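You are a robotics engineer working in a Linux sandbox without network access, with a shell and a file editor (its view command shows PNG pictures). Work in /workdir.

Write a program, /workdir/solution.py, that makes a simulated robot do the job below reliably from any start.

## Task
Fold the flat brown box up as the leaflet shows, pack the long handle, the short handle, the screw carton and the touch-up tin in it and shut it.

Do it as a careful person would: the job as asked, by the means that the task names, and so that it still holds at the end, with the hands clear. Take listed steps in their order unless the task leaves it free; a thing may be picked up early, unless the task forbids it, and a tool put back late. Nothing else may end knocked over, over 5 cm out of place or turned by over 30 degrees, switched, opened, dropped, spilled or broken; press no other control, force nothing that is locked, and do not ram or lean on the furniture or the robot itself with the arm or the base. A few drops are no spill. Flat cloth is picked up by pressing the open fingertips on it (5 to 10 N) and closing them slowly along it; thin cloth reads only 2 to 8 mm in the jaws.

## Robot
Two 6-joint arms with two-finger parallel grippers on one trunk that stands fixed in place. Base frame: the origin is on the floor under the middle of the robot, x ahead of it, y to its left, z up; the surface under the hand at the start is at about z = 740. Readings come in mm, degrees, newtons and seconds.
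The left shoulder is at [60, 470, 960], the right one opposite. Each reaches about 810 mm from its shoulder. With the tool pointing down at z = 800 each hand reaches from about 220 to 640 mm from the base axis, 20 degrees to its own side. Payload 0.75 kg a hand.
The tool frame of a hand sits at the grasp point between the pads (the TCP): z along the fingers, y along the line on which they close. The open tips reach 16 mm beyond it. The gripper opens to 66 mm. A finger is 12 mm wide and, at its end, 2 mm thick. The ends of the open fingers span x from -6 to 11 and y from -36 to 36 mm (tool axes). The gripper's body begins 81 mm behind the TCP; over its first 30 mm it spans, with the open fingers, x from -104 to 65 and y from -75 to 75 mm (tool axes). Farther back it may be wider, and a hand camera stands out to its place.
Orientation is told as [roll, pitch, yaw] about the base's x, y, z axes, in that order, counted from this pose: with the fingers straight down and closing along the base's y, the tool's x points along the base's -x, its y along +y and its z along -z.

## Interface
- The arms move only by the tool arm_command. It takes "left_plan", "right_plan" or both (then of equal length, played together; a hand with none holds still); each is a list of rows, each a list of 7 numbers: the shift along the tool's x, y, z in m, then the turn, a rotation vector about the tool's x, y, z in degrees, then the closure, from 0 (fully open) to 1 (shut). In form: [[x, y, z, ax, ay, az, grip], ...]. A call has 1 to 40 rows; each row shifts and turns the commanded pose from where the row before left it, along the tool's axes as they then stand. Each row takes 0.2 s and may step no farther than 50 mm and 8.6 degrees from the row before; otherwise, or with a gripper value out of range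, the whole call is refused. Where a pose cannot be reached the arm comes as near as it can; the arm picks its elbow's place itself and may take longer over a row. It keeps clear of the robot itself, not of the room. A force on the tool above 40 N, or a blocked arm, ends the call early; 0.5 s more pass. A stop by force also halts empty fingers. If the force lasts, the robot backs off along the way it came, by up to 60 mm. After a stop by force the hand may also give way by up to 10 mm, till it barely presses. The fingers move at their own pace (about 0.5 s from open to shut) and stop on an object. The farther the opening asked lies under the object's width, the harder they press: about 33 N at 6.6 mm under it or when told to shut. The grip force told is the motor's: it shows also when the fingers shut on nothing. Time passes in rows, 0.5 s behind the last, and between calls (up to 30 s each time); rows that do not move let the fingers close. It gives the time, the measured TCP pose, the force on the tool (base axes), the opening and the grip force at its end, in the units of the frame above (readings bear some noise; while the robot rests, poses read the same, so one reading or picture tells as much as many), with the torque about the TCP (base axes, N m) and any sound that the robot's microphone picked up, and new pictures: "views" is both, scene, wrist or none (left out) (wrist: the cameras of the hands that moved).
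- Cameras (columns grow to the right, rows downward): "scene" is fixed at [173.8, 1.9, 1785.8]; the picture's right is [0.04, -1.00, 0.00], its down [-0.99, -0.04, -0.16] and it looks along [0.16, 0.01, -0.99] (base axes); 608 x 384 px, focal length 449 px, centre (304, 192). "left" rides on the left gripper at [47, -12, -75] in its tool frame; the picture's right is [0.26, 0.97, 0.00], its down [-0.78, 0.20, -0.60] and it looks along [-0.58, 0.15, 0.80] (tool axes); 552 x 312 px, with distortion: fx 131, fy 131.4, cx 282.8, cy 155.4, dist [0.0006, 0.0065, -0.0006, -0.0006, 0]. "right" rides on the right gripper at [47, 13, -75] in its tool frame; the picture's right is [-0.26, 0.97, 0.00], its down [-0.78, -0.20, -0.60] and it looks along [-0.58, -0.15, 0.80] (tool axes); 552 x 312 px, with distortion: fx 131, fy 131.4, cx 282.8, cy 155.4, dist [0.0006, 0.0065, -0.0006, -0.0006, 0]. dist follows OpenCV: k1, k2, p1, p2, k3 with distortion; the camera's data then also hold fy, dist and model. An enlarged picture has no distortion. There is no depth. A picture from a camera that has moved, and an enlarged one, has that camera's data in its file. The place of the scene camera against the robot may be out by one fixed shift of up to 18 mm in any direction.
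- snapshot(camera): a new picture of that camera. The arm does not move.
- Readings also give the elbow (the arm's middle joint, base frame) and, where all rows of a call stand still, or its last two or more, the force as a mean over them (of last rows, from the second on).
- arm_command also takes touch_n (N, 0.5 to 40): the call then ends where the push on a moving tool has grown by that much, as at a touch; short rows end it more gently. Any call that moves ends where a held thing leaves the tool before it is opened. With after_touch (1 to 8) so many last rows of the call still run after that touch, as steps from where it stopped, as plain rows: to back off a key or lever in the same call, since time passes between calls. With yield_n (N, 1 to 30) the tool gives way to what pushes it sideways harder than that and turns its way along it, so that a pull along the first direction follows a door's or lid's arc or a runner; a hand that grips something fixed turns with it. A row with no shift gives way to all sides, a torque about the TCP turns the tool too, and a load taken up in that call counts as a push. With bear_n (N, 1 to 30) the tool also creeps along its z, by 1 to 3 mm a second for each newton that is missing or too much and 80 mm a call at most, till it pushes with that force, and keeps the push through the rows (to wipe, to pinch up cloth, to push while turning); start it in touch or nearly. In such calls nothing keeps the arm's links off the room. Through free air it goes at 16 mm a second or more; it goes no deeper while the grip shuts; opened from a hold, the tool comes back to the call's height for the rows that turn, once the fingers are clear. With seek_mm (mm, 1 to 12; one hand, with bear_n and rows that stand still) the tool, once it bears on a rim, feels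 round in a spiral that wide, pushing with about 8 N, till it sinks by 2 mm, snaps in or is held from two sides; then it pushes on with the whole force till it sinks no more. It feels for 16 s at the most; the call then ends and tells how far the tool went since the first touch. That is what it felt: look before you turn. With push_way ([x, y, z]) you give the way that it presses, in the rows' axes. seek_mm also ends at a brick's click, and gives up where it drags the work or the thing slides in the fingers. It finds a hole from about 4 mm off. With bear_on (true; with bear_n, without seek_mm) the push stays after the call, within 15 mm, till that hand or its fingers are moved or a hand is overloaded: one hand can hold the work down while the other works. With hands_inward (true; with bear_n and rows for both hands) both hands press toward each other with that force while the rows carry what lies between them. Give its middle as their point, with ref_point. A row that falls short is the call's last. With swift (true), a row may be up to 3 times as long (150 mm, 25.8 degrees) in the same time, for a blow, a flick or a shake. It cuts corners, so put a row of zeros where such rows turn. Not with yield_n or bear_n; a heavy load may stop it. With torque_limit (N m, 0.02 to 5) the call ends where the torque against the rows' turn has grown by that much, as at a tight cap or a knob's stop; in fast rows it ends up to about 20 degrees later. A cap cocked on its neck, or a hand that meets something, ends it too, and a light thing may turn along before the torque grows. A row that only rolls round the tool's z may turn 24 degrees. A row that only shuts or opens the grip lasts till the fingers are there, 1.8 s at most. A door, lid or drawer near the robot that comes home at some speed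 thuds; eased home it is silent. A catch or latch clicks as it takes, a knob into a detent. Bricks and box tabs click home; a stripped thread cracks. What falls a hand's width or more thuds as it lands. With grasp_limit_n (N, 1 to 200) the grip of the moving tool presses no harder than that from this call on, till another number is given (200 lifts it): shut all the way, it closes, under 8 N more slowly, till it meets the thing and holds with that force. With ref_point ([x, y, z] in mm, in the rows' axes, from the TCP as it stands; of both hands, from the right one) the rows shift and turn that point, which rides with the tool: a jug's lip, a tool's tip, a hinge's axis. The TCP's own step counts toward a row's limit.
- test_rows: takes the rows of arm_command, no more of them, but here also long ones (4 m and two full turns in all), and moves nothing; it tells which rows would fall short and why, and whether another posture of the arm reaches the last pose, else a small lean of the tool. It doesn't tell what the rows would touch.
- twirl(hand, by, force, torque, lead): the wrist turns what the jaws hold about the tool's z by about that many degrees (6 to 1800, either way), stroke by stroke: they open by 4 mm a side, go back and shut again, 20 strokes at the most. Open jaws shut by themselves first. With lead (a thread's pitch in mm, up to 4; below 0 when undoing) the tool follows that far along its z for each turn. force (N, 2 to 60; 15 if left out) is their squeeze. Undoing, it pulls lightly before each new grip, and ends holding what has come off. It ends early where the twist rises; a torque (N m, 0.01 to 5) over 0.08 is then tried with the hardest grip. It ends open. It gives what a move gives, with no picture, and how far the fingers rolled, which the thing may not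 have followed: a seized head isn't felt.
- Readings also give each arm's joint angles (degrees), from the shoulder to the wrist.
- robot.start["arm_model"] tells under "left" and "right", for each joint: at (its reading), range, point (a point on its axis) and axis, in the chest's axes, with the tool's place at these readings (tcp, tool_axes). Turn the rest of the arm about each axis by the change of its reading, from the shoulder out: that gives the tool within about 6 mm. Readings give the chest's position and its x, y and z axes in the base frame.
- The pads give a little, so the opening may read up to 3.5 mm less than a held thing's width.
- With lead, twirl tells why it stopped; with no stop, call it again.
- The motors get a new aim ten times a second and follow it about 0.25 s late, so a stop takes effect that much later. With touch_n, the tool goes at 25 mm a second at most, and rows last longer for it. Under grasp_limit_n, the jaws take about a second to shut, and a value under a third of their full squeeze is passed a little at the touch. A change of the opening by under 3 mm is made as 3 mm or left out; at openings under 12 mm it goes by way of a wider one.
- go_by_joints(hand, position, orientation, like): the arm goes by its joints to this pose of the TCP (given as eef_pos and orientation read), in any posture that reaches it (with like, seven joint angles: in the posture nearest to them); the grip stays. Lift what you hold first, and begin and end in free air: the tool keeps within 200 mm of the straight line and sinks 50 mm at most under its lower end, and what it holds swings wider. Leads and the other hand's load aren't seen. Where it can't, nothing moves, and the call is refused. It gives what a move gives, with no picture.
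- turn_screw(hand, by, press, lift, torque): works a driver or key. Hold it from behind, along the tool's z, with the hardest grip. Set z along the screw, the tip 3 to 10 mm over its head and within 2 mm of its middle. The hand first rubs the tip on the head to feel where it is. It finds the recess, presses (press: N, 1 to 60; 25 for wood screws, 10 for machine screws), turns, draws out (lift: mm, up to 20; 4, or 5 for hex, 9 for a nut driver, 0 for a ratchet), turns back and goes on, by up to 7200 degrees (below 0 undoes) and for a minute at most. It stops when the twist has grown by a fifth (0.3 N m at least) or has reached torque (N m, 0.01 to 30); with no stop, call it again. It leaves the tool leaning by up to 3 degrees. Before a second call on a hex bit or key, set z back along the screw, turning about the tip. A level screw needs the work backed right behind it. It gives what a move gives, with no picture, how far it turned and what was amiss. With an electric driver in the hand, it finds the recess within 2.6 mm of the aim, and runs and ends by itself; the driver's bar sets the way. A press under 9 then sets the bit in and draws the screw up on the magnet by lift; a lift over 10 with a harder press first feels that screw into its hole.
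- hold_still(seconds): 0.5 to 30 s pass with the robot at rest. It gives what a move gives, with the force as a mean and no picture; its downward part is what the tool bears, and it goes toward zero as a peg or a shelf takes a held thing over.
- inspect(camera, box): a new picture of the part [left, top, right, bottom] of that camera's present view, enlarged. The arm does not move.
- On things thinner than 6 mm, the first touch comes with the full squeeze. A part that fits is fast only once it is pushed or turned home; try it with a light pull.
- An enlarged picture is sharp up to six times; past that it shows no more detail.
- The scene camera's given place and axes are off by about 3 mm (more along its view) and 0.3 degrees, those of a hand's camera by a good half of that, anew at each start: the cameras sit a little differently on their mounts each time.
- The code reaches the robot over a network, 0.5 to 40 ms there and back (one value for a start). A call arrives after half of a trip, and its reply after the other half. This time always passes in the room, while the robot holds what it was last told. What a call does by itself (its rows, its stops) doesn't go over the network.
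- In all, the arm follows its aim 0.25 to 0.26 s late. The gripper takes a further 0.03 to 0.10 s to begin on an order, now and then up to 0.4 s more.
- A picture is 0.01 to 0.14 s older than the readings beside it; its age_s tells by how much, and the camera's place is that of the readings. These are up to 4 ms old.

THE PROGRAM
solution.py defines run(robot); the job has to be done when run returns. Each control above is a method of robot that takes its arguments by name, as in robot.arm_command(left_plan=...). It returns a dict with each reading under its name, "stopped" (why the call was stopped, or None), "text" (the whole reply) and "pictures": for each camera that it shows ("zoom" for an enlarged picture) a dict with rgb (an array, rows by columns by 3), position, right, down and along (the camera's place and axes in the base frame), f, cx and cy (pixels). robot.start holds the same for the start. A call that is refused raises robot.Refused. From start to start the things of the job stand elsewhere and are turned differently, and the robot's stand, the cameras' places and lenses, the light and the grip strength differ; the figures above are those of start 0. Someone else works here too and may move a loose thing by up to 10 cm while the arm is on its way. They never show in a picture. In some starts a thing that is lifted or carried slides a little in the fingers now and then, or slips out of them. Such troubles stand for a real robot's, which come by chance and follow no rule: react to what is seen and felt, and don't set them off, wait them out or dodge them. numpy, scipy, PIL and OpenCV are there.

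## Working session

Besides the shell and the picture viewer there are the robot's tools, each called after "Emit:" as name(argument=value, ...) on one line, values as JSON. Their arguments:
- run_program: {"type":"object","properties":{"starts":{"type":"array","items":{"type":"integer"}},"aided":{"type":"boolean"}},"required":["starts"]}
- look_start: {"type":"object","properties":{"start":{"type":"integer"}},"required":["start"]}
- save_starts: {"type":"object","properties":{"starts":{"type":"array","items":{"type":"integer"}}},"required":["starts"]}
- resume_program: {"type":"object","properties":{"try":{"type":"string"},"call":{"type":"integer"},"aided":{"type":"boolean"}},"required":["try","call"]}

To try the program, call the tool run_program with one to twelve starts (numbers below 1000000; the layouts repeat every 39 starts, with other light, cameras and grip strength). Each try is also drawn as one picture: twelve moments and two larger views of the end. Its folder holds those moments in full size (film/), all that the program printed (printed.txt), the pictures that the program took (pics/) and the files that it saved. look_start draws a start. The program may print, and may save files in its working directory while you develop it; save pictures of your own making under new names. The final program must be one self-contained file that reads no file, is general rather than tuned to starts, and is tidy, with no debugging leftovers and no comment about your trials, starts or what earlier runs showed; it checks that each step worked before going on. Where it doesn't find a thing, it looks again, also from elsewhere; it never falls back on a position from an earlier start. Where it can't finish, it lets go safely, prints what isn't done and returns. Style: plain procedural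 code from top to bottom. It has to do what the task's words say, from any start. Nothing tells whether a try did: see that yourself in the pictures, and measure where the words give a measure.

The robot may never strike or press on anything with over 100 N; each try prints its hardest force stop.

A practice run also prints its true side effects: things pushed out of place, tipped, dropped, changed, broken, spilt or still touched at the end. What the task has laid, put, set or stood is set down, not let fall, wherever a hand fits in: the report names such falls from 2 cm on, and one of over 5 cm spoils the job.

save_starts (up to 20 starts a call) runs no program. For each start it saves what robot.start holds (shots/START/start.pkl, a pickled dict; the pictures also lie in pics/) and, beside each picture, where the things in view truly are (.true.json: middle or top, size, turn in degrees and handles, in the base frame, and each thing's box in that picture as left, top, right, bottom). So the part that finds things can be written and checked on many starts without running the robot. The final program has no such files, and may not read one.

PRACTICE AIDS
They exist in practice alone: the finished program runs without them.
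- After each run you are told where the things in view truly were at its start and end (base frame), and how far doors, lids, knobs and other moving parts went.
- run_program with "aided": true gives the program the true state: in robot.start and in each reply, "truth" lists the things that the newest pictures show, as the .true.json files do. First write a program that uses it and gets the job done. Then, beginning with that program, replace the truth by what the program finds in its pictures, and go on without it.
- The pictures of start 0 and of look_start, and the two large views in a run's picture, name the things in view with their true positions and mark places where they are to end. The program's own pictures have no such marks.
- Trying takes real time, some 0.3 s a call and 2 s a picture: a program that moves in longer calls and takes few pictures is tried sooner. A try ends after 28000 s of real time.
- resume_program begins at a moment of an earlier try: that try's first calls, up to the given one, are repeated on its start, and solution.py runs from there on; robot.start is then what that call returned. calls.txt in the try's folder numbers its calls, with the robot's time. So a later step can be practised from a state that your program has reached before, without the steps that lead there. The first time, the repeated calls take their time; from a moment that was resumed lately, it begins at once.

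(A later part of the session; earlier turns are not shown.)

```bash
cd /workdir; cat solution.py; cat dev/kin.py
```

```text
import sys; sys.path.insert(0,'/workdir/dev')
from kin import *
def run(robot):
    quiet()
    if S.get('dry'): fullcal(robot)
    else: load(robot,'/workdir/runs/009_start3/cal.pkl',23)
    side={'left':1,'right':-1}; v=30
    def Rt(h,phi): return brot([0,-side[h]*phi,0])@lean(h,28)
    def line(t):
        a=angs(); r=S['r']
        print(t,*[a.get(k) for k in('sideR','sideL')],*[f"| {fmt(tipat(h,1))} e{fmt(tobox(where(h)[0])-tobox(aim(h)[0]),0)} {fmt(r[h+'_ft_force'],0)}" for h in SG])
    for A,B,L0,z0,phi0 in (('left','right',250.2,0,-5),('right','left',247.5,10,3)):
        s=side[A]; N=7
        def PB(dz): R=Rt(B,0); return at(R,[-s*110,v,3+dz],0,0),R
        def PA(th,du=0,dz=0):
            R=Rt(A,phi0+th*.45); c,n=cs(th); L=L0+du
            return at(R,[s*(-101.5+L*c+(1.5-z0)*n),v,1.5+L*n-(1.5-z0)*c+dz],1,66),R
        def FA(th,n): c,k=cs(th); return [-s*(n*c+2*k*n/N),0,-n*k+2*c*n/N]
        both({A:[(*PA(0,5,70),0),PA(0,5,8)],B:[(*PB(70),1),PB(8)]},step=15,show=False)
        both({A:[PA(0,5),(*PA(0,5),0,[0,0,-3 if z0==0 else 0]),(*PA(0),0,[-s*N,0,-2 if z0==0 else 0])],B:[PB(0),(*PB(0),1,[0,0,-16]),(*PB(0),1,[s*N*.7,0,-16])]},step=3,show=False); line('in')
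        for t0,t1 in ((0,20),(20,50)):
            T=np.linspace(t0,t1,8)[1:]
            r=both({A:[(*PA(t),0,FA(t,N)) for t in T],B:[(*PB(0),1,[s*N*.7,0,-16]) for t in T]},step=10,show=False); line(t1)
            if r['stopped']: break
        T=np.linspace(t1,0,11)[1:]
        both({A:[(*PA(t),0,FA(t,np.interp(t,[20,50],[1,N]))) for t in T]+[PA(0,8),PA(0,8,60)],B:[(*PB(np.interp(t,[0,20],[3,0])),1,[s*np.interp(t,[20,50],[1,N*.7]),0,-np.interp(t,[15,50],[4,16])]) for t in T]+[PB(15),PB(60)]},step=15,show=False); line('back'); resync()
        boxnow(zoom(W([0,0,20]),200))
    save('v')
    def Fo(h,n,a): c,k=cs(max(a-90,0)); return [-side[h]*n*c,0,-n*k]
    def T(h,a,du=0,dz=0):
        R=Rt(h,np.interp(a,[90,150],[3,-20])); c,s=cs(a); r=47.2-np.interp(a,[60,90],[7,11])
        p=[101.5+47.2*c+1.5*s,47.2*s+1.5-(47.2-r)] if a<90 else [101.5+r*c+1.5*s,r*s+1.5-1.5*c]
        return at(R,[side[h]*(p[0]+du),v-SG[h]*np.interp(a,[60,120],[0,10]),p[1]+dz],1,66),R
    both({h:[(*T(h,21,6,50),0),T(h,21,6)] for h in SG},step=10,show=False)
    n=3
    for a0,a in zip((21,35,50,70,90,110,130,150),(35,50,70,90,110,130,150,178)):
        r=both({h:[(*T(h,b),0,Fo(h,n,b)) for b in np.linspace(a0,a,5)] for h in SG},step=4,show=False)
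        c,s=cs(max(a-90,0)); e=np.mean([(tobox(where(h)[0])-tobox(aim(h)[0]))@[side[h]*c,0,s] for h in SG]); line(f'{a} n={n:.0f} e={e:.1f}')
        n=np.clip(n+.8*e,0,16)
        if r['stopped']: break
    zoom(W([0,0,20]),200)
    both({h:[(*T(h,b,3,3),) for b in np.arange(165,70,-15)]+[T(h,75,8,60)] for h in SG},step=8); resync()
    boxnow(zoom(W([0,0,20]),200)); save('sides')
    dump()
import numpy as np, cv2, pickle, sys, time
sys.path.insert(0,'/workdir/dev')
from model0 import *
from scipy.optimize import least_squares
np.set_printoptions(suppress=True,linewidth=170)
R0=np.diag([-1.,1.,-1.])
def ori(rpy): return Rot.from_euler('xyz',rpy,degrees=True).as_matrix()@R0
def rpy(R): return Rot.from_matrix(R@R0).as_euler('xyz',degrees=True)
def rx(a): return rv([a,0,0])
def ry(a): return rv([0,a,0])
def rz(a): return rv([0,0,a])
CT=ry(-90)@R0
SG={'left':-1,'right':1}
LO=np.array([-175,-104,2,-175,-105,-175.]);HI=np.array([175,70,178,175,126,175.])
def fk(h,q):
    s=SG[h]; A=rz(s*q[0]); B=A@ry(q[1]+q[2]-90); R=B@rx(s*q[3])@ry(q[4])@rx(s*q[5])@CT
    return np.array([60,-s*470,960.])+A@ry(q[1])@[59.55,0,300]+300*B[:,0]+199.7*R[:,2],R
def ik(h,p,R,near=None):
    s=SG[h]
    w=p-199.7*R[:,2]-[60,-s*470,960]
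    a=np.arctan2(w[1],w[0]); r=np.hypot(w[0],w[1]); d=np.hypot(r,w[2]); L1=np.hypot(59.55,300)
    if d>L1+299.5: return None
    e=np.arctan2(w[2],r); A=np.arccos((L1**2+d*d-300**2)/(2*L1*d)); B=np.arccos((300**2+d*d-L1**2)/(2*300*d))
    q2=np.degrees(np.arctan2(300,59.55)-e-A); pit=np.degrees(B-e)
    M=(rz(np.degrees(a))@ry(pit)).T@R@CT.T
    q5=np.degrees(np.arccos(np.clip(M[0,0],-1,1))); q4=np.degrees(np.arctan2(M[1,0],-M[2,0])); q6=np.degrees(np.arctan2(M[0,1],M[0,2]))
    return np.array([s*np.degrees(a),q2,pit+90-q2,s*q4,q5,s*q6])
FR=np.array([.15,1.15,.55,.25,.2,.25])
LOG=[];S={}
def note(r,tag=''):
    if 'left_eef_pos' in r: S['r']=r
    LOG.append((tag,r,{h:dict(S[h]) for h in SG if h in S}))
    return r
def qread(h,r=None):
    r=r or S['r']; return ik(h,np.array(r[h+'_eef_pos']),ori(r[h+'_orientation']))
def where(h): return fk(h,qread(h)+S[h]['off'])
def init(robot):
    S['robot']=robot; S['r']=robot.start; S['v2']=1
    for h in SG:
        q=qread(h); S[h]=dict(cmd=fk(h,q),q=q,lag=np.zeros(6),bias=np.zeros(6),off=np.zeros(6),mount=np.zeros(3),g=0.)
    note(robot.start,'start')
def aim(h): return fk(h,S[h]['q']+S[h]['off'])
def interp(p0,Ra,p1,Rb,step,turn):
    w=vec(Rb@Ra.T); n=max(1,int(np.ceil(max(np.linalg.norm(p1-p0)/step,np.linalg.norm(w)/turn))))
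    return [(p0+(p1-p0)*k/n,rv(w*k/n)@Ra) for k in range(1,n+1)]
def slack(q):
    a=np.radians(q[1]); g=(59.55*np.cos(a)+300*np.sin(a)+180*np.sin(np.radians(q[1]+q[2]))+50*fk('right',np.r_[0,q[1:]])[1][0,2])/400
    return np.array([.19,.48+.7*g,.45,.2,.22,.2]),np.array([-.09,-1.5*g,-.2,.28,-.23,-.08])
def mkrows(h,qs,gs,comp=1.,Fs=None):
    A=S[h]; rows=[]
    for i,(q,g) in enumerate(zip(qs,gs)):
        fr,sag=slack(q); F=A.get('F',np.zeros(3)) if Fs is None else Fs[i]
        dq=np.degrees(jac(h,q)[:3].T@F/KP) if F.any() else np.zeros(6)
        if comp: A['lag']=np.clip(A['lag']+3*(q-A['q'])+1.5*(dq-A.get('dq',0)),-fr,fr)
        A.update(q=q,F=F,dq=dq,g=g)
        p,R=fk(h,q+dq+A['lag']+sag-A['bias'])
        for p1,R1 in interp(*A['cmd'],p,R,49,8.4):
            p0,Ra=A['cmd']; rows.append([float(x) for x in [*(Ra.T@(p1-p0)/1000),*vec(Ra.T@R1),g]]); A['cmd']=(p1,R1)
    return rows
def learn(h,k=.5):
    A=S[h]; A['bias']=A['bias']+.25*k*(qread(h)-A['q'])*(abs(A['lag'])>.9*slack(A['q'])[0])
def path(h,way,step=25,turn=6,comp=1,free=False,tag='',show=True,**kw):
    A=S[h]; p0,Ra=aim(h); g0=A['g']; F0=A.get('F',np.zeros(3)); qs=[];gs=[];Fs=[]
    for w in way:
        w=list(w)+[None]*3
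        p,R,g,F=np.array(w[0],float),Ra if w[1] is None else w[1],g0 if w[2] is None else w[2],np.zeros(3) if w[3] is None else S['Rb']@w[3]
        n=max(len(interp(p0,Ra,p,R,step,turn)),int(np.linalg.norm(F-F0)/5))
        for k in range(1,n+1):
            a=p0+(p-p0)*k/n; q=ik(h,a,rv(vec(R@Ra.T)*k/n)@Ra)
            if q is None or ((q-A['off']<LO+1)|(q-A['off']>HI-1)).any(): dump(); raise RuntimeError(f'unreachable {tag} {a} {q}')
            qs.append(q-A['off']);gs.append(g0+(g-g0)*k/n);Fs.append(F0+(F-F0)*k/n)
        p0,Ra,g0,F0=p,R,g,F
    rows=mkrows(h,qs,gs,comp,Fs)
    for i in range(0,len(rows),40):
        r=note(S['robot'].arm_command(**{h+'_plan':rows[i:i+40]},**kw),tag)
        if r['stopped'] or 'out of reach' in r['text']: rebase(h,r); show=True; break
    if free: learn(h,.4)
    if show: report(h,tag)
    return r
def fmt(v,n=1): return '['+' '.join(f'{x:.{n}f}' for x in v)+']'
def report(h,tag):
    r=S['r'];p,R=where(h);pa,Ra=aim(h); old=dict(S.get('ang',{})); truth(r,False)
    extra=[l for l in r['text'].split('\n') if not l.startswith(('clock','left_','right_','chest','left joints','right joints','stops so'))]
    ch=' '.join(f'{k}={v:.1f}' for k,v in S['ang'].items() if abs(v-S.setdefault('shown',{}).get(k,0))>.25 and not S['shown'].update({k:v}))
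    c=[t['centre']+[t['yaw'],t['tilt']] for t in r.get('truth',[]) if t['name']=='flat brown box']
    if c and ('c0' not in S or abs(np.array(c[0])-S['c0']).max()>1): S['c0']=np.array(c[0]); ch+=' box'+fmt(c[0],0)
    print(f"{len(LOG)-1+S.get('n0',0)} {tag} {h[0]} tip{fmt(tipat(h,S[h].get('fin',0)))} e{fmt(p-pa)} F{fmt(r[h+'_ft_force'],0)} o{fmt(r[[k for k in SG if k!=h][0]+'_ft_force'],0)} g{r[h+'_finger_gap']:.1f}/{r[h+'_grasp_force']:.0f} M{fmt(r[h+'_torque'],1)}",ch,*extra)
def tobox(p): return S['Rb'].T@(p-S['pb']) if 'Rb' in S else p
def W(p): return S['Rb']@np.array(p,float)+S['pb']
def move(h,p,R=None,g=None,F=None,**kw): return path(h,[(p,R,g,F)],**kw)
def settle(h,tol=1.,n=3,tag='settle'):
    A=S[h]
    for i in range(n):
        e=A['q']-qread(h)
        if np.linalg.norm(where(h)[0]-aim(h)[0])<tol: break
        big=abs(e)>[.05,.08,.08,.3,.25,.5]
        same=e*A['lag']>0
        A['bias']=A['bias']-np.where(big,np.where(same,.8*e,.3*e),0)
        A['lag']=np.where(big,np.sign(e)*FR*np.where(same,1,.85),A['lag'])
        note(S['robot'].arm_command(**{h+'_plan':mkrows(h,[A['q']],[A['g']],0)}),tag)
    report(h,tag+str(i))
def sync(h,p,R):
    q=ik(h,np.array(p,float),R)-S[h]['off']; p,R=fk(h,q)
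    S[h].update(q=q,cmd=(p,R),lag=np.zeros(6),F=np.zeros(3),dq=0)
    note(S['robot'].go_by_joints(hand=h,position=[float(x) for x in p],orientation=[float(x) for x in rpy(R)],like=[float(x) for x in np.insert(q,2,0)]),'sync'); report(h,'sync')
def tcp(R,tip,finger=0,gap=66): return W(tip)-R@[3,finger*gap/2,16]
def tipat(h,finger=0):
    p,R=where(h); return tobox(p+R@[3,finger*S['r'][h+'_finger_gap']/2,16])
def zoom(P,half,cam='scene'):
    pic=S['scene']
    d=np.array(P)-pic['position']; z=d@pic['along']
    u=pic['cx']+pic['f']*(d@pic['right'])/z; v=pic['cy']+pic['f']*(d@pic['down'])/z
    H,Wd=pic['rgb'].shape[:2]
    hw=half*pic['f']/z*Wd/H; hh=half*pic['f']/z
    r=S['robot'].inspect(camera=cam,box=[int(round(x)) for x in [max(0,u-hw),max(0,v-hh),min(Wd,u+hw),min(H,v+hh)]])
    LOG.append(('zoom',r,None)); truth(r,False)
    return r
NM={'left side':'sideL','right side':'sideR','front wall':'front','wall top':'top','inner wall':'inner','back wall':'back','lid':'lid','lid flap':'flap','left front ear':'fearL','right front ear':'fearR','left back ear':'bearL','right back ear':'bearR','left lid wing':'wingL','right lid wing':'wingR'}
def truth(r,show=True):
    a={NM[t['name'][15:]]:t['now'] for t in r.get('truth',[]) if t['name'][15:] in NM}
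    b=[(t['centre'],t['yaw'],t['tilt']) for t in r.get('truth',[]) if t['name']=='flat brown box']
    S.setdefault('ang',{}).update(a)
    if show: print('    truth',*b,' '.join(f'{k}={v:.0f}' for k,v in sorted(a.items()) if abs(v)>.5),'| 0:',','.join(k for k,v in sorted(a.items()) if abs(v)<=.5))
    return a
def dump():
    if not S.get('dry'): pickle.dump(LOG,open('log.pkl','wb'))
def save(name):
    if not S.get('dry'): pickle.dump({k:v for k,v in S.items() if k not in('robot','r')},open(name+'.pkl','wb')); print('saved',name,'at call',len(LOG)-1+S.get('n0',0))
def load(robot,f,n0=0):
    S.update(pickle.load(open(f,'rb'))); S['robot']=robot; S['n0']=n0; note(robot.start,'start')
    if not S.get('v2'): S['left']['bias']*=0; S['right']['bias']*=0; S['v2']=1
def tool(z,y):
    z=np.array(z,float);z/=np.linalg.norm(z);y=np.array(y,float);y-=z*(y@z);y/=np.linalg.norm(y)
    return S['Rb']@np.array([np.cross(y,z),y,z]).T
def radial(h,p,yaw,out,side=0):
    a=np.degrees(np.arctan2(p[1]+SG[h]*470,p[0]-60))
    return rz(a)@rv([side,-out,0])@rz(yaw-a)@R0
def calibrate(h,views):
    import cal1
    obs=[]
    for p,yaw,tx,ty in views:
        r=move(h,p,radial(h,p,yaw,tx,ty),views='wrist',tag='cal',show=False,free=True)
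        pic=r['pictures'][h]; Rc,pc=campose(pic); q=qread(h); pt,Rt=fk(h,q)
        obs.append((pic,q,Rt.T@Rc,Rt.T@(pc-pt)))
    if S.get('dry'): return
    import tips
    rz_=S['robot'].inspect(camera=h,box=[200,90,366,184]); LOG.append(('zoom',rz_,None)); m=tips.fitmount(h,S['r'],rz_['pictures']['zoom']); print('mount',m)
    x=np.zeros(9);Rb,pb=S['Rb'],S['pb']
    def cam(x,o):
        p,R=fk(h,o[1]+x[:6]); return Rb.T@R@o[2],Rb.T@(p+R@(o[3]+x[6:9])-pb)
    for it in range(3):
        F=[(o,cal1.fit(o[0],*cam(x,o),**({'rngs':(6,4,3)} if it else {}))) for o in obs]; F=[(o,f) for o,f in F if f and f[2]>80]
        def res(x):
            r=[]
            for o,f in F:
                R,p=cam(x,o); r+=[*((p-f[1])/(f[4][:3].max()*.5+.3)),*(vec(R@f[0].T)/(f[4][3:].max()*.5+.1))]
            return np.r_[r,x[:6]/3,(x[6:]-m[0])/.5]
        x=least_squares(res,x,loss='soft_l1').x
    print(h,len(F),'off',x.round(2),'res',res(x).std().round(2))
    S[h]['off']=x[:6];S[h]['mount']=x[6:9]
def fullcal(robot):
    import cal1
    init(robot); S['scene']=robot.start['pictures']['scene']
    sync('left',[300,380,1000],R0); sync('right',[330,-380,1000],R0); note(robot.snapshot(camera='scene'))
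    S['Rb'],S['pb']=cal1.boxtruth(LOG); print('box',vec(S['Rb']),S['pb'])
    for h,s in (('left',1),('right',-1)):
        c=S['pb']+[0,0,0] if s>0 else np.array([360,-40,740.])
        V=[(c+[dx,s*dy,dz],-s*yaw,tx,s*ty) for dx,dy,dz,yaw,tx,ty in [(0,60,130,45,10,0),(20,0,90,-10,25,10),(-30,20,100,100,20,-25),(30,40,80,140,25,20),(-20,-30,70,60,33,0),(-30,80,140,0,-5,5),(0,30,90,90,20,25)]]
        calibrate(h,V)
        move(h,aim(h)[0]*[1,1,0]+[0,0,950],show=False); move(h,[300,s*330,950],R0,show=False)
    save('cal')
def jac(h,q):
    p,R=fk(h,q); Jm=np.zeros((6,6))
    for j in range(6):
        d=np.zeros(6);d[j]=.01; p2,R2=fk(h,q+d); Jm[:3,j]=(p2-p)/1000/np.radians(.01); Jm[3:,j]=vec(R2@R.T)/.01
    return Jm
KP=np.array([130,180,350,80,200,20.])
def press(h,F,tag='press'): return move(h,aim(h)[0],F=F,tag=tag)
def boxnow(r):
    "dev: box pose from truth pivots"
    if S.get('dry'): return
    ang=truth(r,False); T=poses(S['ang']); A=[];B=[]
    for t in r.get('truth',[]):
        if t['name']=='flat brown box': A.append([0,0]);B.append(t['centre'][:2])
        n=NM.get(t['name'][15:])
        if n:
            piv={'fearL':(-125.35,-88.5),'fearR':(125.35,-88.5),'bearL':(-125.35,88.5),'bearR':(125.35,88.5),'wingL':(-97,225.6),'wingR':(97,225.6)}.get(n,PANELS[n][1])
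            R,p=T[PANELS[n][0]]; A.append((R@[*piv,1.5]+p)[:2]); B.append(t['pivot'][:2])
    if len(A)<4: print('   few truth'); return
    A=np.array(A,float);B=np.array(B);a=A-A.mean(0);b=B-B.mean(0)
    yaw=np.degrees(np.arctan2((a[:,0]*b[:,1]-a[:,1]*b[:,0]).sum(),(a*b).sum())); R=rv([0,0,yaw])
    S['Rb'],S['pb']=R,np.r_[B.mean(0)-R[:2,:2]@A.mean(0),740.]; print('   box',S['pb'].round(1),round(yaw,2),'res',abs(b-a@R[:2,:2].T).max().round(1))
def still(h,n=2,g=None,tag='still',**kw):
    A=S[h]; g=A['g'] if g is None else g
    r=note(S['robot'].arm_command(**{h+'_plan':mkrows(h,[A['q']]*n,[g]*n,0)},**kw),tag); report(h,tag); return r
def quiet():
    if not S.get('dry'): sys.stdout=open('out.txt','w',buffering=1)
def angs(r=None):
    truth(r or S['r'],False); return S['ang']
def rebase(h,r):
    print('STOP')
    for k in SG:
        A=S[k]; q=qread(k)
        if 'now the measured' in r['text'] and (k==h or k+' hand' in r['stopped']): A.update(q=q,cmd=fk(k,q+slack(q)[1]-A['bias']),lag=np.zeros(6),F=np.zeros(3),dq=0)
        elif k==h: A.update(q=q,cmd=fk(k,q+A['lag']+slack(q)[1]-A['bias']))
def cs(a): return np.cos(np.radians(a)),np.sin(np.radians(a))
def both(ways,step=25,turn=6,tag='',show=True,**kw):
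    "ways: hand -> list of (p,R,g,F), equal lengths"
    cur={h:(*aim(h),S[h]['g'],S[h].get('F',np.zeros(3))) for h in ways}; rows={h:[] for h in ways}
    for ws in zip(*ways.values()):
        new={}
        for h,w in zip(ways,ws):
            w=list(w)+[None]*4; c=cur[h]
            new[h]=(c[0] if w[0] is None else np.array(w[0],float),c[1] if w[1] is None else w[1],c[2] if w[2] is None else w[2],np.zeros(3) if w[3] is None else S['Rb']@w[3])
        n=max(max(len(interp(*cur[h][:2],*new[h][:2],step,turn)),int(np.linalg.norm(new[h][3]-cur[h][3])/5)) for h in ways)
        for k in range(1,n+1):
            t=k/n
            for h in ways:
                (p0,Ra,g0,F0),(p,R,g,F)=cur[h],new[h]; a=p0+(p-p0)*t; q=ik(h,a,rv(vec(R@Ra.T)*t)@Ra); A=S[h]
                if q is None or ((q-A['off']<LO+1)|(q-A['off']>HI-1)).any(): dump(); raise RuntimeError(f'unreachable {h} {tag} {a} {q}')
                rows[h]+=mkrows(h,[q-A['off']],[g0+(g-g0)*t],1,[F0+(F-F0)*t])
            m=max(map(len,rows.values()))
            for h in ways: rows[h]+=[[0.]*6+[rows[h][-1][6]]]*(m-len(rows[h]))
        cur=new
    for i in range(0,m,40):
        r=note(S['robot'].arm_command(**{h+'_plan':rows[h][i:i+40] for h in ways},**kw),tag)
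        if r['stopped'] or 'out of reach' in r['text']:
            for h in ways: rebase(h,r)
            show=True; break
    if show:
        for h in ways: report(h,tag)
    return r
def corner(R,finger,gap):
    "lowest corner of a finger's pad, tool frame"
    return np.array([np.interp(R[2,0],[-.05,.05],[8,-2]),finger*gap/2,16])
def at(R,tip,finger=0,gap=66): return W(tip)-R@corner(R,finger,gap)
def tipat(h,finger=0):
    p,R=where(h); return tobox(p+R@corner(R,finger,S['r'][h+'_finger_gap']))
def brot(v): return S['Rb']@rv(v)@S['Rb'].T
def lean(h,beta):
    "closing along u, camera toward own shoulder; +y finger is at -u for the right hand"
    s=SG[h]; return brot([s*beta,0,0])@tool([0,0,-1],[-s,0,0])
def resync(hs=SG,tol=6):
    for h in hs:
        A=S[h]; q=qread(h); e=np.linalg.norm(fk(h,q)[0]-fk(h,A['q'])[0])
        if e>tol: print('resync',h,round(e)); A.update(q=q,cmd=fk(h,q+A['lag']+slack(q)[1]-A['bias']))
```

```bash
cd /workdir; cat dev/model0.py; cat dev/dry.py; cat dev/last.sh
```

```text
import numpy as np, cv2
from scipy.spatial.transform import Rotation as Rot
def rv(v): return cv2.Rodrigues(np.radians(np.asarray(v,float)))[0]
def vec(R): return np.degrees(cv2.Rodrigues(np.ascontiguousarray(R))[0].ravel())
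def mirror(half): return half+[(-u,v) for u,v in half[::-1]]
PANELS={
 'base':(None,(0,0),(0,0),mirror([(101.5,-91.5),(101.5,91.5)])),
 'front':('base',(0,-91.5),(-1,0),mirror([(102.3,-139.5),(102.3,-97),(101.3,-91.5)])),
 'top':('front',(0,-139.5),(-1,0),mirror([(98.3,-145.8),(98.3,-139.5)])),
 'inner':('top',(0,-145.8),(-1,0),mirror([(95.5,-191.8),(98.3,-145.8)])),
 'back':('base',(0,91.5),(1,0),mirror([(101,91.5),(101,139.5)])),
 'lid':('back',(0,139.5),(1,0),mirror([(97,139.5),(97,311.7)])),
 'flap':('lid',(0,311.7),(1,0),mirror([(91.3,311.7),(80.3,350.7)]))}
for s,n in ((-1,'L'),(1,'R')):
    def side(P): return [(s*u,v) for u,v in P][::s]
    PANELS['side'+n]=('base',(s*101.5,0),(0,-s),side([(101.5,-88.5),(148.7,-88.5),(148.7,88.5),(101.5,88.5)]))
    PANELS['fear'+n]=('side'+n,(0,-88.5),(-1,0),side([(104,-147.6),(136.7,-147.6),(146.7,-127.5),(146.7,-88.5),(104,-88.5)]))
    PANELS['bear'+n]=('side'+n,(0,88.5),(1,0),side([(104,88.5),(146.7,88.5),(146.7,123),(136.7,143),(104,143)]))
    PANELS['wing'+n]=('lid',(s*97,0),(0,-s),side([(97,145.5),(104,147),(113,152.5),(121.5,162),(129.5,175),(136.3,189),(136.3,289),(97,304.5)]))
def poses(ang):
    T={'base':(np.eye(3),np.zeros(3))}
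    for n,(par,piv,ax,_) in PANELS.items():
        if par:
            R=rv(np.array([*ax,0.])*ang.get(n,0.)); p=np.array([*piv,1.5])
            Rp,tp=T[par]; T[n]=(Rp@R,Rp@(p-R@p)+tp)
    return T
def inside(poly,q,m=0.):
    a=np.array(poly); e=np.roll(a,-1,0)-a; e/=np.linalg.norm(e,axis=1)[:,None]
    d=q[:,None,:2]-a
    return ((e[:,0]*d[...,1]-e[:,1]*d[...,0])>m).all(1)
def samples(step=4):
    out=[]
    for n,(_,_,_,poly) in PANELS.items():
        a=np.array(poly,float)
        for p,q in zip(a,np.roll(a,-1,0)):
            L=np.linalg.norm(q-p); k=max(1,int(L/step)); t=(q-p)/L
            for i in range(k):
                x=p+(q-p)*(i+.5)/k; o=np.array([t[1],-t[0]])
                if n=='inner' and x[1]<-191 and 35<abs(x[0])<76: continue
                hinge=any(inside(P[3],(x+o*4)[None])[0] for m,P in PANELS.items())
                out.append((n,x,t,hinge))
    return out
def project(pic,c):
    x=c[:,:2]/np.maximum(c[:,2:],1e-3)
    if 'dist' in pic:
        k1,k2,p1,p2,k3=pic['dist']; r2=(x**2).sum(1); g=1+r2*(k1+r2*(k2+r2*k3)); a,b=x.T
        x=np.stack([a*g+2*p1*a*b+p2*(r2+2*a*a),b*g+p1*(r2+2*b*b)+2*p2*a*b],1)
    return x*[pic['f'],pic.get('fy',pic['f'])]+[pic['cx'],pic['cy']]
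def campose(pic):
    R=np.array([pic['right'],pic['down'],pic['along']]).T
    U,_,V=np.linalg.svd(R)
    return U@V,np.array(pic['position'],float)
import sys,pickle,json,runpy,types; sys.path.insert(0,'/workdir/dev')
import kin; from kin import *
st=pickle.load(open(f'/workdir/shots/{sys.argv[1]}/start.pkl','rb'))
st['truth']=sum([json.load(open(f'/workdir/shots/{sys.argv[1]}/pics/000_{c}.true.json'))['things'] for c in('scene','left','right')],[])
S['dry']=True
def reply(**kw):
    r=dict(st)
    for h in SG:
        if h in S:
            p,R=fk(h,S[h]['q']); r[h+'_eef_pos']=list(p); r[h+'_orientation']=list(rpy(R))
    r['text']=''; r['pictures']=dict(st['pictures'],zoom=st['pictures']['scene'])
    for k in('left_plan','right_plan'):
        for row in kw.get(k,[]): assert np.linalg.norm(row[:3])<.05 and np.linalg.norm(row[3:6])<8.6,row
    return r
rob=types.SimpleNamespace(start=st,arm_command=reply,inspect=reply,snapshot=reply,hold_still=reply,go_by_joints=reply)
kin.report=lambda h,tag: print(tag,h[0],tobox(aim(h)[0]).round(0),S[h]['q'].round(0)) if len(sys.argv)>2 else None
import collections; S['ang']=collections.defaultdict(float); kin.truth=lambda *a,**k:{}
runpy.run_path('/workdir/solution.py')['run'](rob); print('dry ok')
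cd /workdir; cat $(ls -d runs/* | tail -1)/out.txt | cut -c1-${1:-200}
```

Emit:
resume_program(try="009_start3", call=23, aided=true)

```text
start 3: the program ran to its end; ended at 120 s after 24 calls; force stops 0; side effects: none; picture: runs/034_start3/film.png
truly, at the start (base frame, mm): flat brown box middle [390.0, 8.0, 741.0], turned -2.0 degrees; long handle middle [390.0, -291.0, 748.0], turned 86.0 degrees; flat brown box inside top [390.0, 10.0, 743.0], turned -2.0 degrees; short handle middle [464.0, -269.0, 748.0], turned -97.0 degrees; screw carton middle [571.0, -197.0, 750.0], turned -23.0 degrees; touch-up tin middle [543.0, -325.0, 751.0], turned 74.0 degrees; flat brown box left side middle [264.0, 12.0, 741.0], turned to 0.0 degrees (shut 90.0, open 0.0); flat brown box left front ear middle [260.0, -105.0, 741.0], turned to -0.0 degrees (shut 90.0, open 0.0); flat brown box left back ear middle [268.0, 127.0, 741.0], turned to 0.0 degrees (shut 90.0, open 0.0); flat brown box front wall middle [386.0, -108.0, 741.0], turned to -0.0 degrees (shut 90.0, open 0.0); flat brown box wall top middle [385.0, -135.0, 741.0], turned to -0.0 degrees (shut 90.0, open 0.0); flat brown box back wall middle [393.0, 124.0, 741.0], turned to -0.0 degrees (shut 90.0, open 0.0); flat brown box inner wall middle [384.0, -162.0, 741.0], turned to 0.0 degrees (shut 90.0, open 0.0); flat brown box right side middle [515.0, 4.0, 741.0], turned to 0.0 degrees (shut 90.0, open 0.0); flat brown box left lid wing middle [281.0, 241.0, 741.0], turned to 0.0 degrees (shut 90.0, open 0.0); flat brown box right front ear middle [511.0, -113.0, 741.0], turned to -0.0 degrees (shut 90.0, open 0.0)
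truly, at the end (base frame, mm): flat brown box middle [396.0, 6.0, 741.0], turned -2.0 degrees; long handle middle [390.0, -291.0, 748.0], turned 86.0 degrees; flat brown box inside top [396.0, 8.0, 743.0], turned -2.0 degrees; short handle middle [464.0, -269.0, 748.0], turned -97.0 degrees; screw carton middle [571.0, -197.0, 750.0], turned -23.0 degrees; touch-up tin middle [543.0, -325.0, 751.0], turned 74.0 degrees; flat brown box left side middle [271.0, 10.0, 748.0], turned to 16.7 degrees (shut 90.0, open 0.0); flat brown box right side middle [521.0, 3.0, 743.0], turned to 4.0 degrees (shut 90.0, open 0.0); flat brown box left back ear middle [275.0, 125.0, 749.0], turned to 0.3 degrees (shut 90.0, open 0.0); flat brown box right back ear middle [524.0, 118.0, 744.0], turned to 0.9 degrees (shut 90.0, open 0.0); flat brown box back wall middle [399.0, 122.0, 742.0], turned to 0.9 degrees (shut 90.0, open 0.0); flat brown box left front ear middle [268.0, -107.0, 748.0], turned to -0.2 degrees (shut 90.0, open 0.0); flat brown box right front ear middle [517.0, -115.0, 743.0], turned to 0.2 degrees (shut 90.0, open 0.0); flat brown box front wall middle [392.0, -109.0, 742.0], turned to 0.0 degrees (shut 90.0, open 0.0); flat brown box wall top middle [391.0, -137.0, 742.0], turned to -0.1 degrees (shut 90.0, open 0.0); flat brown box right lid wing middle [518.0, 232.0, 742.0], turned to 1.4 degrees (shut 90.0, open 0.0)
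truly, parts that move: flat brown box left side turns from 90 (shut) to 0 (open) degrees: 0 at the start, 0 to 48.4 on the way, 16.7 at the end; flat brown box left front ear turns from 90 (shut) to 0 (open) degrees: -0 at the start, -0.2 to -0 on the way, -0.2 at the end; flat brown box left back ear turns from 90 (shut) to 0 (open) degrees: 0 at the start, 0 to 0.6 on the way, 0.3 at the end; flat brown box front wall turns from 90 (shut) to 0 (open) degrees: -0 at the start, -0 to 2.1 on the way, 0 at the end; flat brown box wall top turns from 90 (shut) to 0 (open) degrees: -0 at the start, -0.1 to -0 on the way, -0.1 at the end; flat brown box back wall turns from 90 (shut) to 0 (open) degrees: -0 at the start, -0 to 17.7 on the way, 0.9 at the end; flat brown box inner wall turns from 90 (shut) to 0 (open) degrees: 0 at the start, 0 to 0 on the way, -0 at the end; flat brown box right side turns from 90 (shut) to 0 (open) degrees: 0 at the start, -0.1 to 16.4 on the way, 4 at the end
```

```bash
sh /workdir/dev/last.sh 220
```

```text
in -0.0 0.2 | [153.3 29.5 2.0] e[4 -0 1] [27 -12 -5] | [-113.6 28.7 1.5] e[-3 -1 -2] [-9 -0 22]
20 4.3 19.5 | [136.8 30.9 88.0] e[3 1 2] [19 -7 -1] | [-113.7 28.8 1.5] e[-4 -1 -2] [-9 -2 24]
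50 10.8 48.4 | [61.2 29.9 194.6] e[1 0 2] [14 -6 4] | [-111.7 28.8 1.9] e[-2 -1 -1] [-6 1 21]
back -0.1 15.3 | [158.4 32.0 59.9] e[2 2 -0] [-0 0 -4] | [-111.1 29.5 62.3] e[-1 -0 -1] [-1 -3 -6]
   box [388.2   7.7 740. ] -1.97 res 1.1
in -0.0 16.6 | [109.7 29.0 4.1] e[-0 -1 1] [8 1 24] | [-145.1 28.5 11.0] e[1 -1 1] [-15 -10 6]
20 16.4 37.5 | [109.8 29.0 4.1] e[-0 -1 1] [6 2 26] | [-120.3 27.7 93.3] e[8 -3 -1] [-5 0 -6]
50 0.4 20.1 | [109.4 28.7 4.1] e[-1 -1 1] [5 2 27] | [-37.0 22.0 186.0] e[14 -9 -10] [-14 -13 -2]
back 3.9 15.4 | [110.8 31.2 64.0] e[1 1 1] [0 -1 -4] | [-156.0 29.4 70.2] e[-2 -0 0] [-1 -2 -5]
   box [386.4   6.8 740. ] -2.23 res 1.0
saved v at call 35
35 n=3 e=-6.6 4.0 16.7 | [135.4 26.9 18.7] e[-6 -3 -3] [12 -9 -4] | [-133.4 27.3 22.4] e[8 -3 1] [-2 -3 -6]
50 n=0 e=-0.8 4.0 16.7 | [131.9 30.4 31.1] e[-1 0 0] [12 -9 -4] | [-132.5 28.0 30.5] e[1 -2 -0] [-2 -2 -5]
70 n=0 e=-0.8 4.0 16.7 | [117.8 31.5 37.6] e[-1 -0 0] [11 -8 -4] | [-118.6 27.1 38.2] e[0 -1 1] [-2 -3 -4]
90 n=0 e=-0.9 4.0 16.7 | [101.8 34.9 38.2] e[-1 -0 0] [10 -8 -5] | [-102.4 24.3 38.1] e[1 -1 0] [-7 -10 2]
110 n=0 e=0.2 4.0 16.7 | [90.9 38.9 36.8] e[0 1 1] [-10 6 2] | [-90.1 21.5 37.2] e[0 -0 1] [6 8 -4]
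130 n=0 e=0.7 4.0 16.7 | [79.6 40.7 31.3] e[0 1 1] [-10 6 2] | [-79.5 20.1 31.2] e[-0 -0 1] [6 10 -4]
150 n=1 e=1.9 4.0 16.7 | [70.5 40.6 20.7] e[-0 1 -0] [-11 8 2] | [-70.1 21.0 26.6] e[1 1 6] [2 5 1]
178 n=2 e=-0.7 4.0 16.7 | [63.9 41.2 4.6] e[-1 1 0] [0 2 8] | [-65.9 17.3 2.8] e[-1 -3 -2] [-5 -9 7]
46  l tip[90.3 33.3 96.5] e[0.0 0.9 0.1] F[1 -2 -5] o[-2 -1 -5] g66.0/0 M[-0.1 -0.1 0.1] sideL=16.7 sideR=4.0 bearR=0.9 bearL=0.3 back=0.9 wingR=1.4 wingL=1.2 lid=-1.1 box[396 6 741 -2 0]
46  r tip[-90.6 27.0 95.1] e[-0.2 -0.4 -1.2] F[-2 -1 -5] o[1 -2 -5] g65.9/0 M[0.2 -0.1 -0.1] 
   box [395.5   6.3 740. ] -1.66 res 1.0
saved sides at call 47
```

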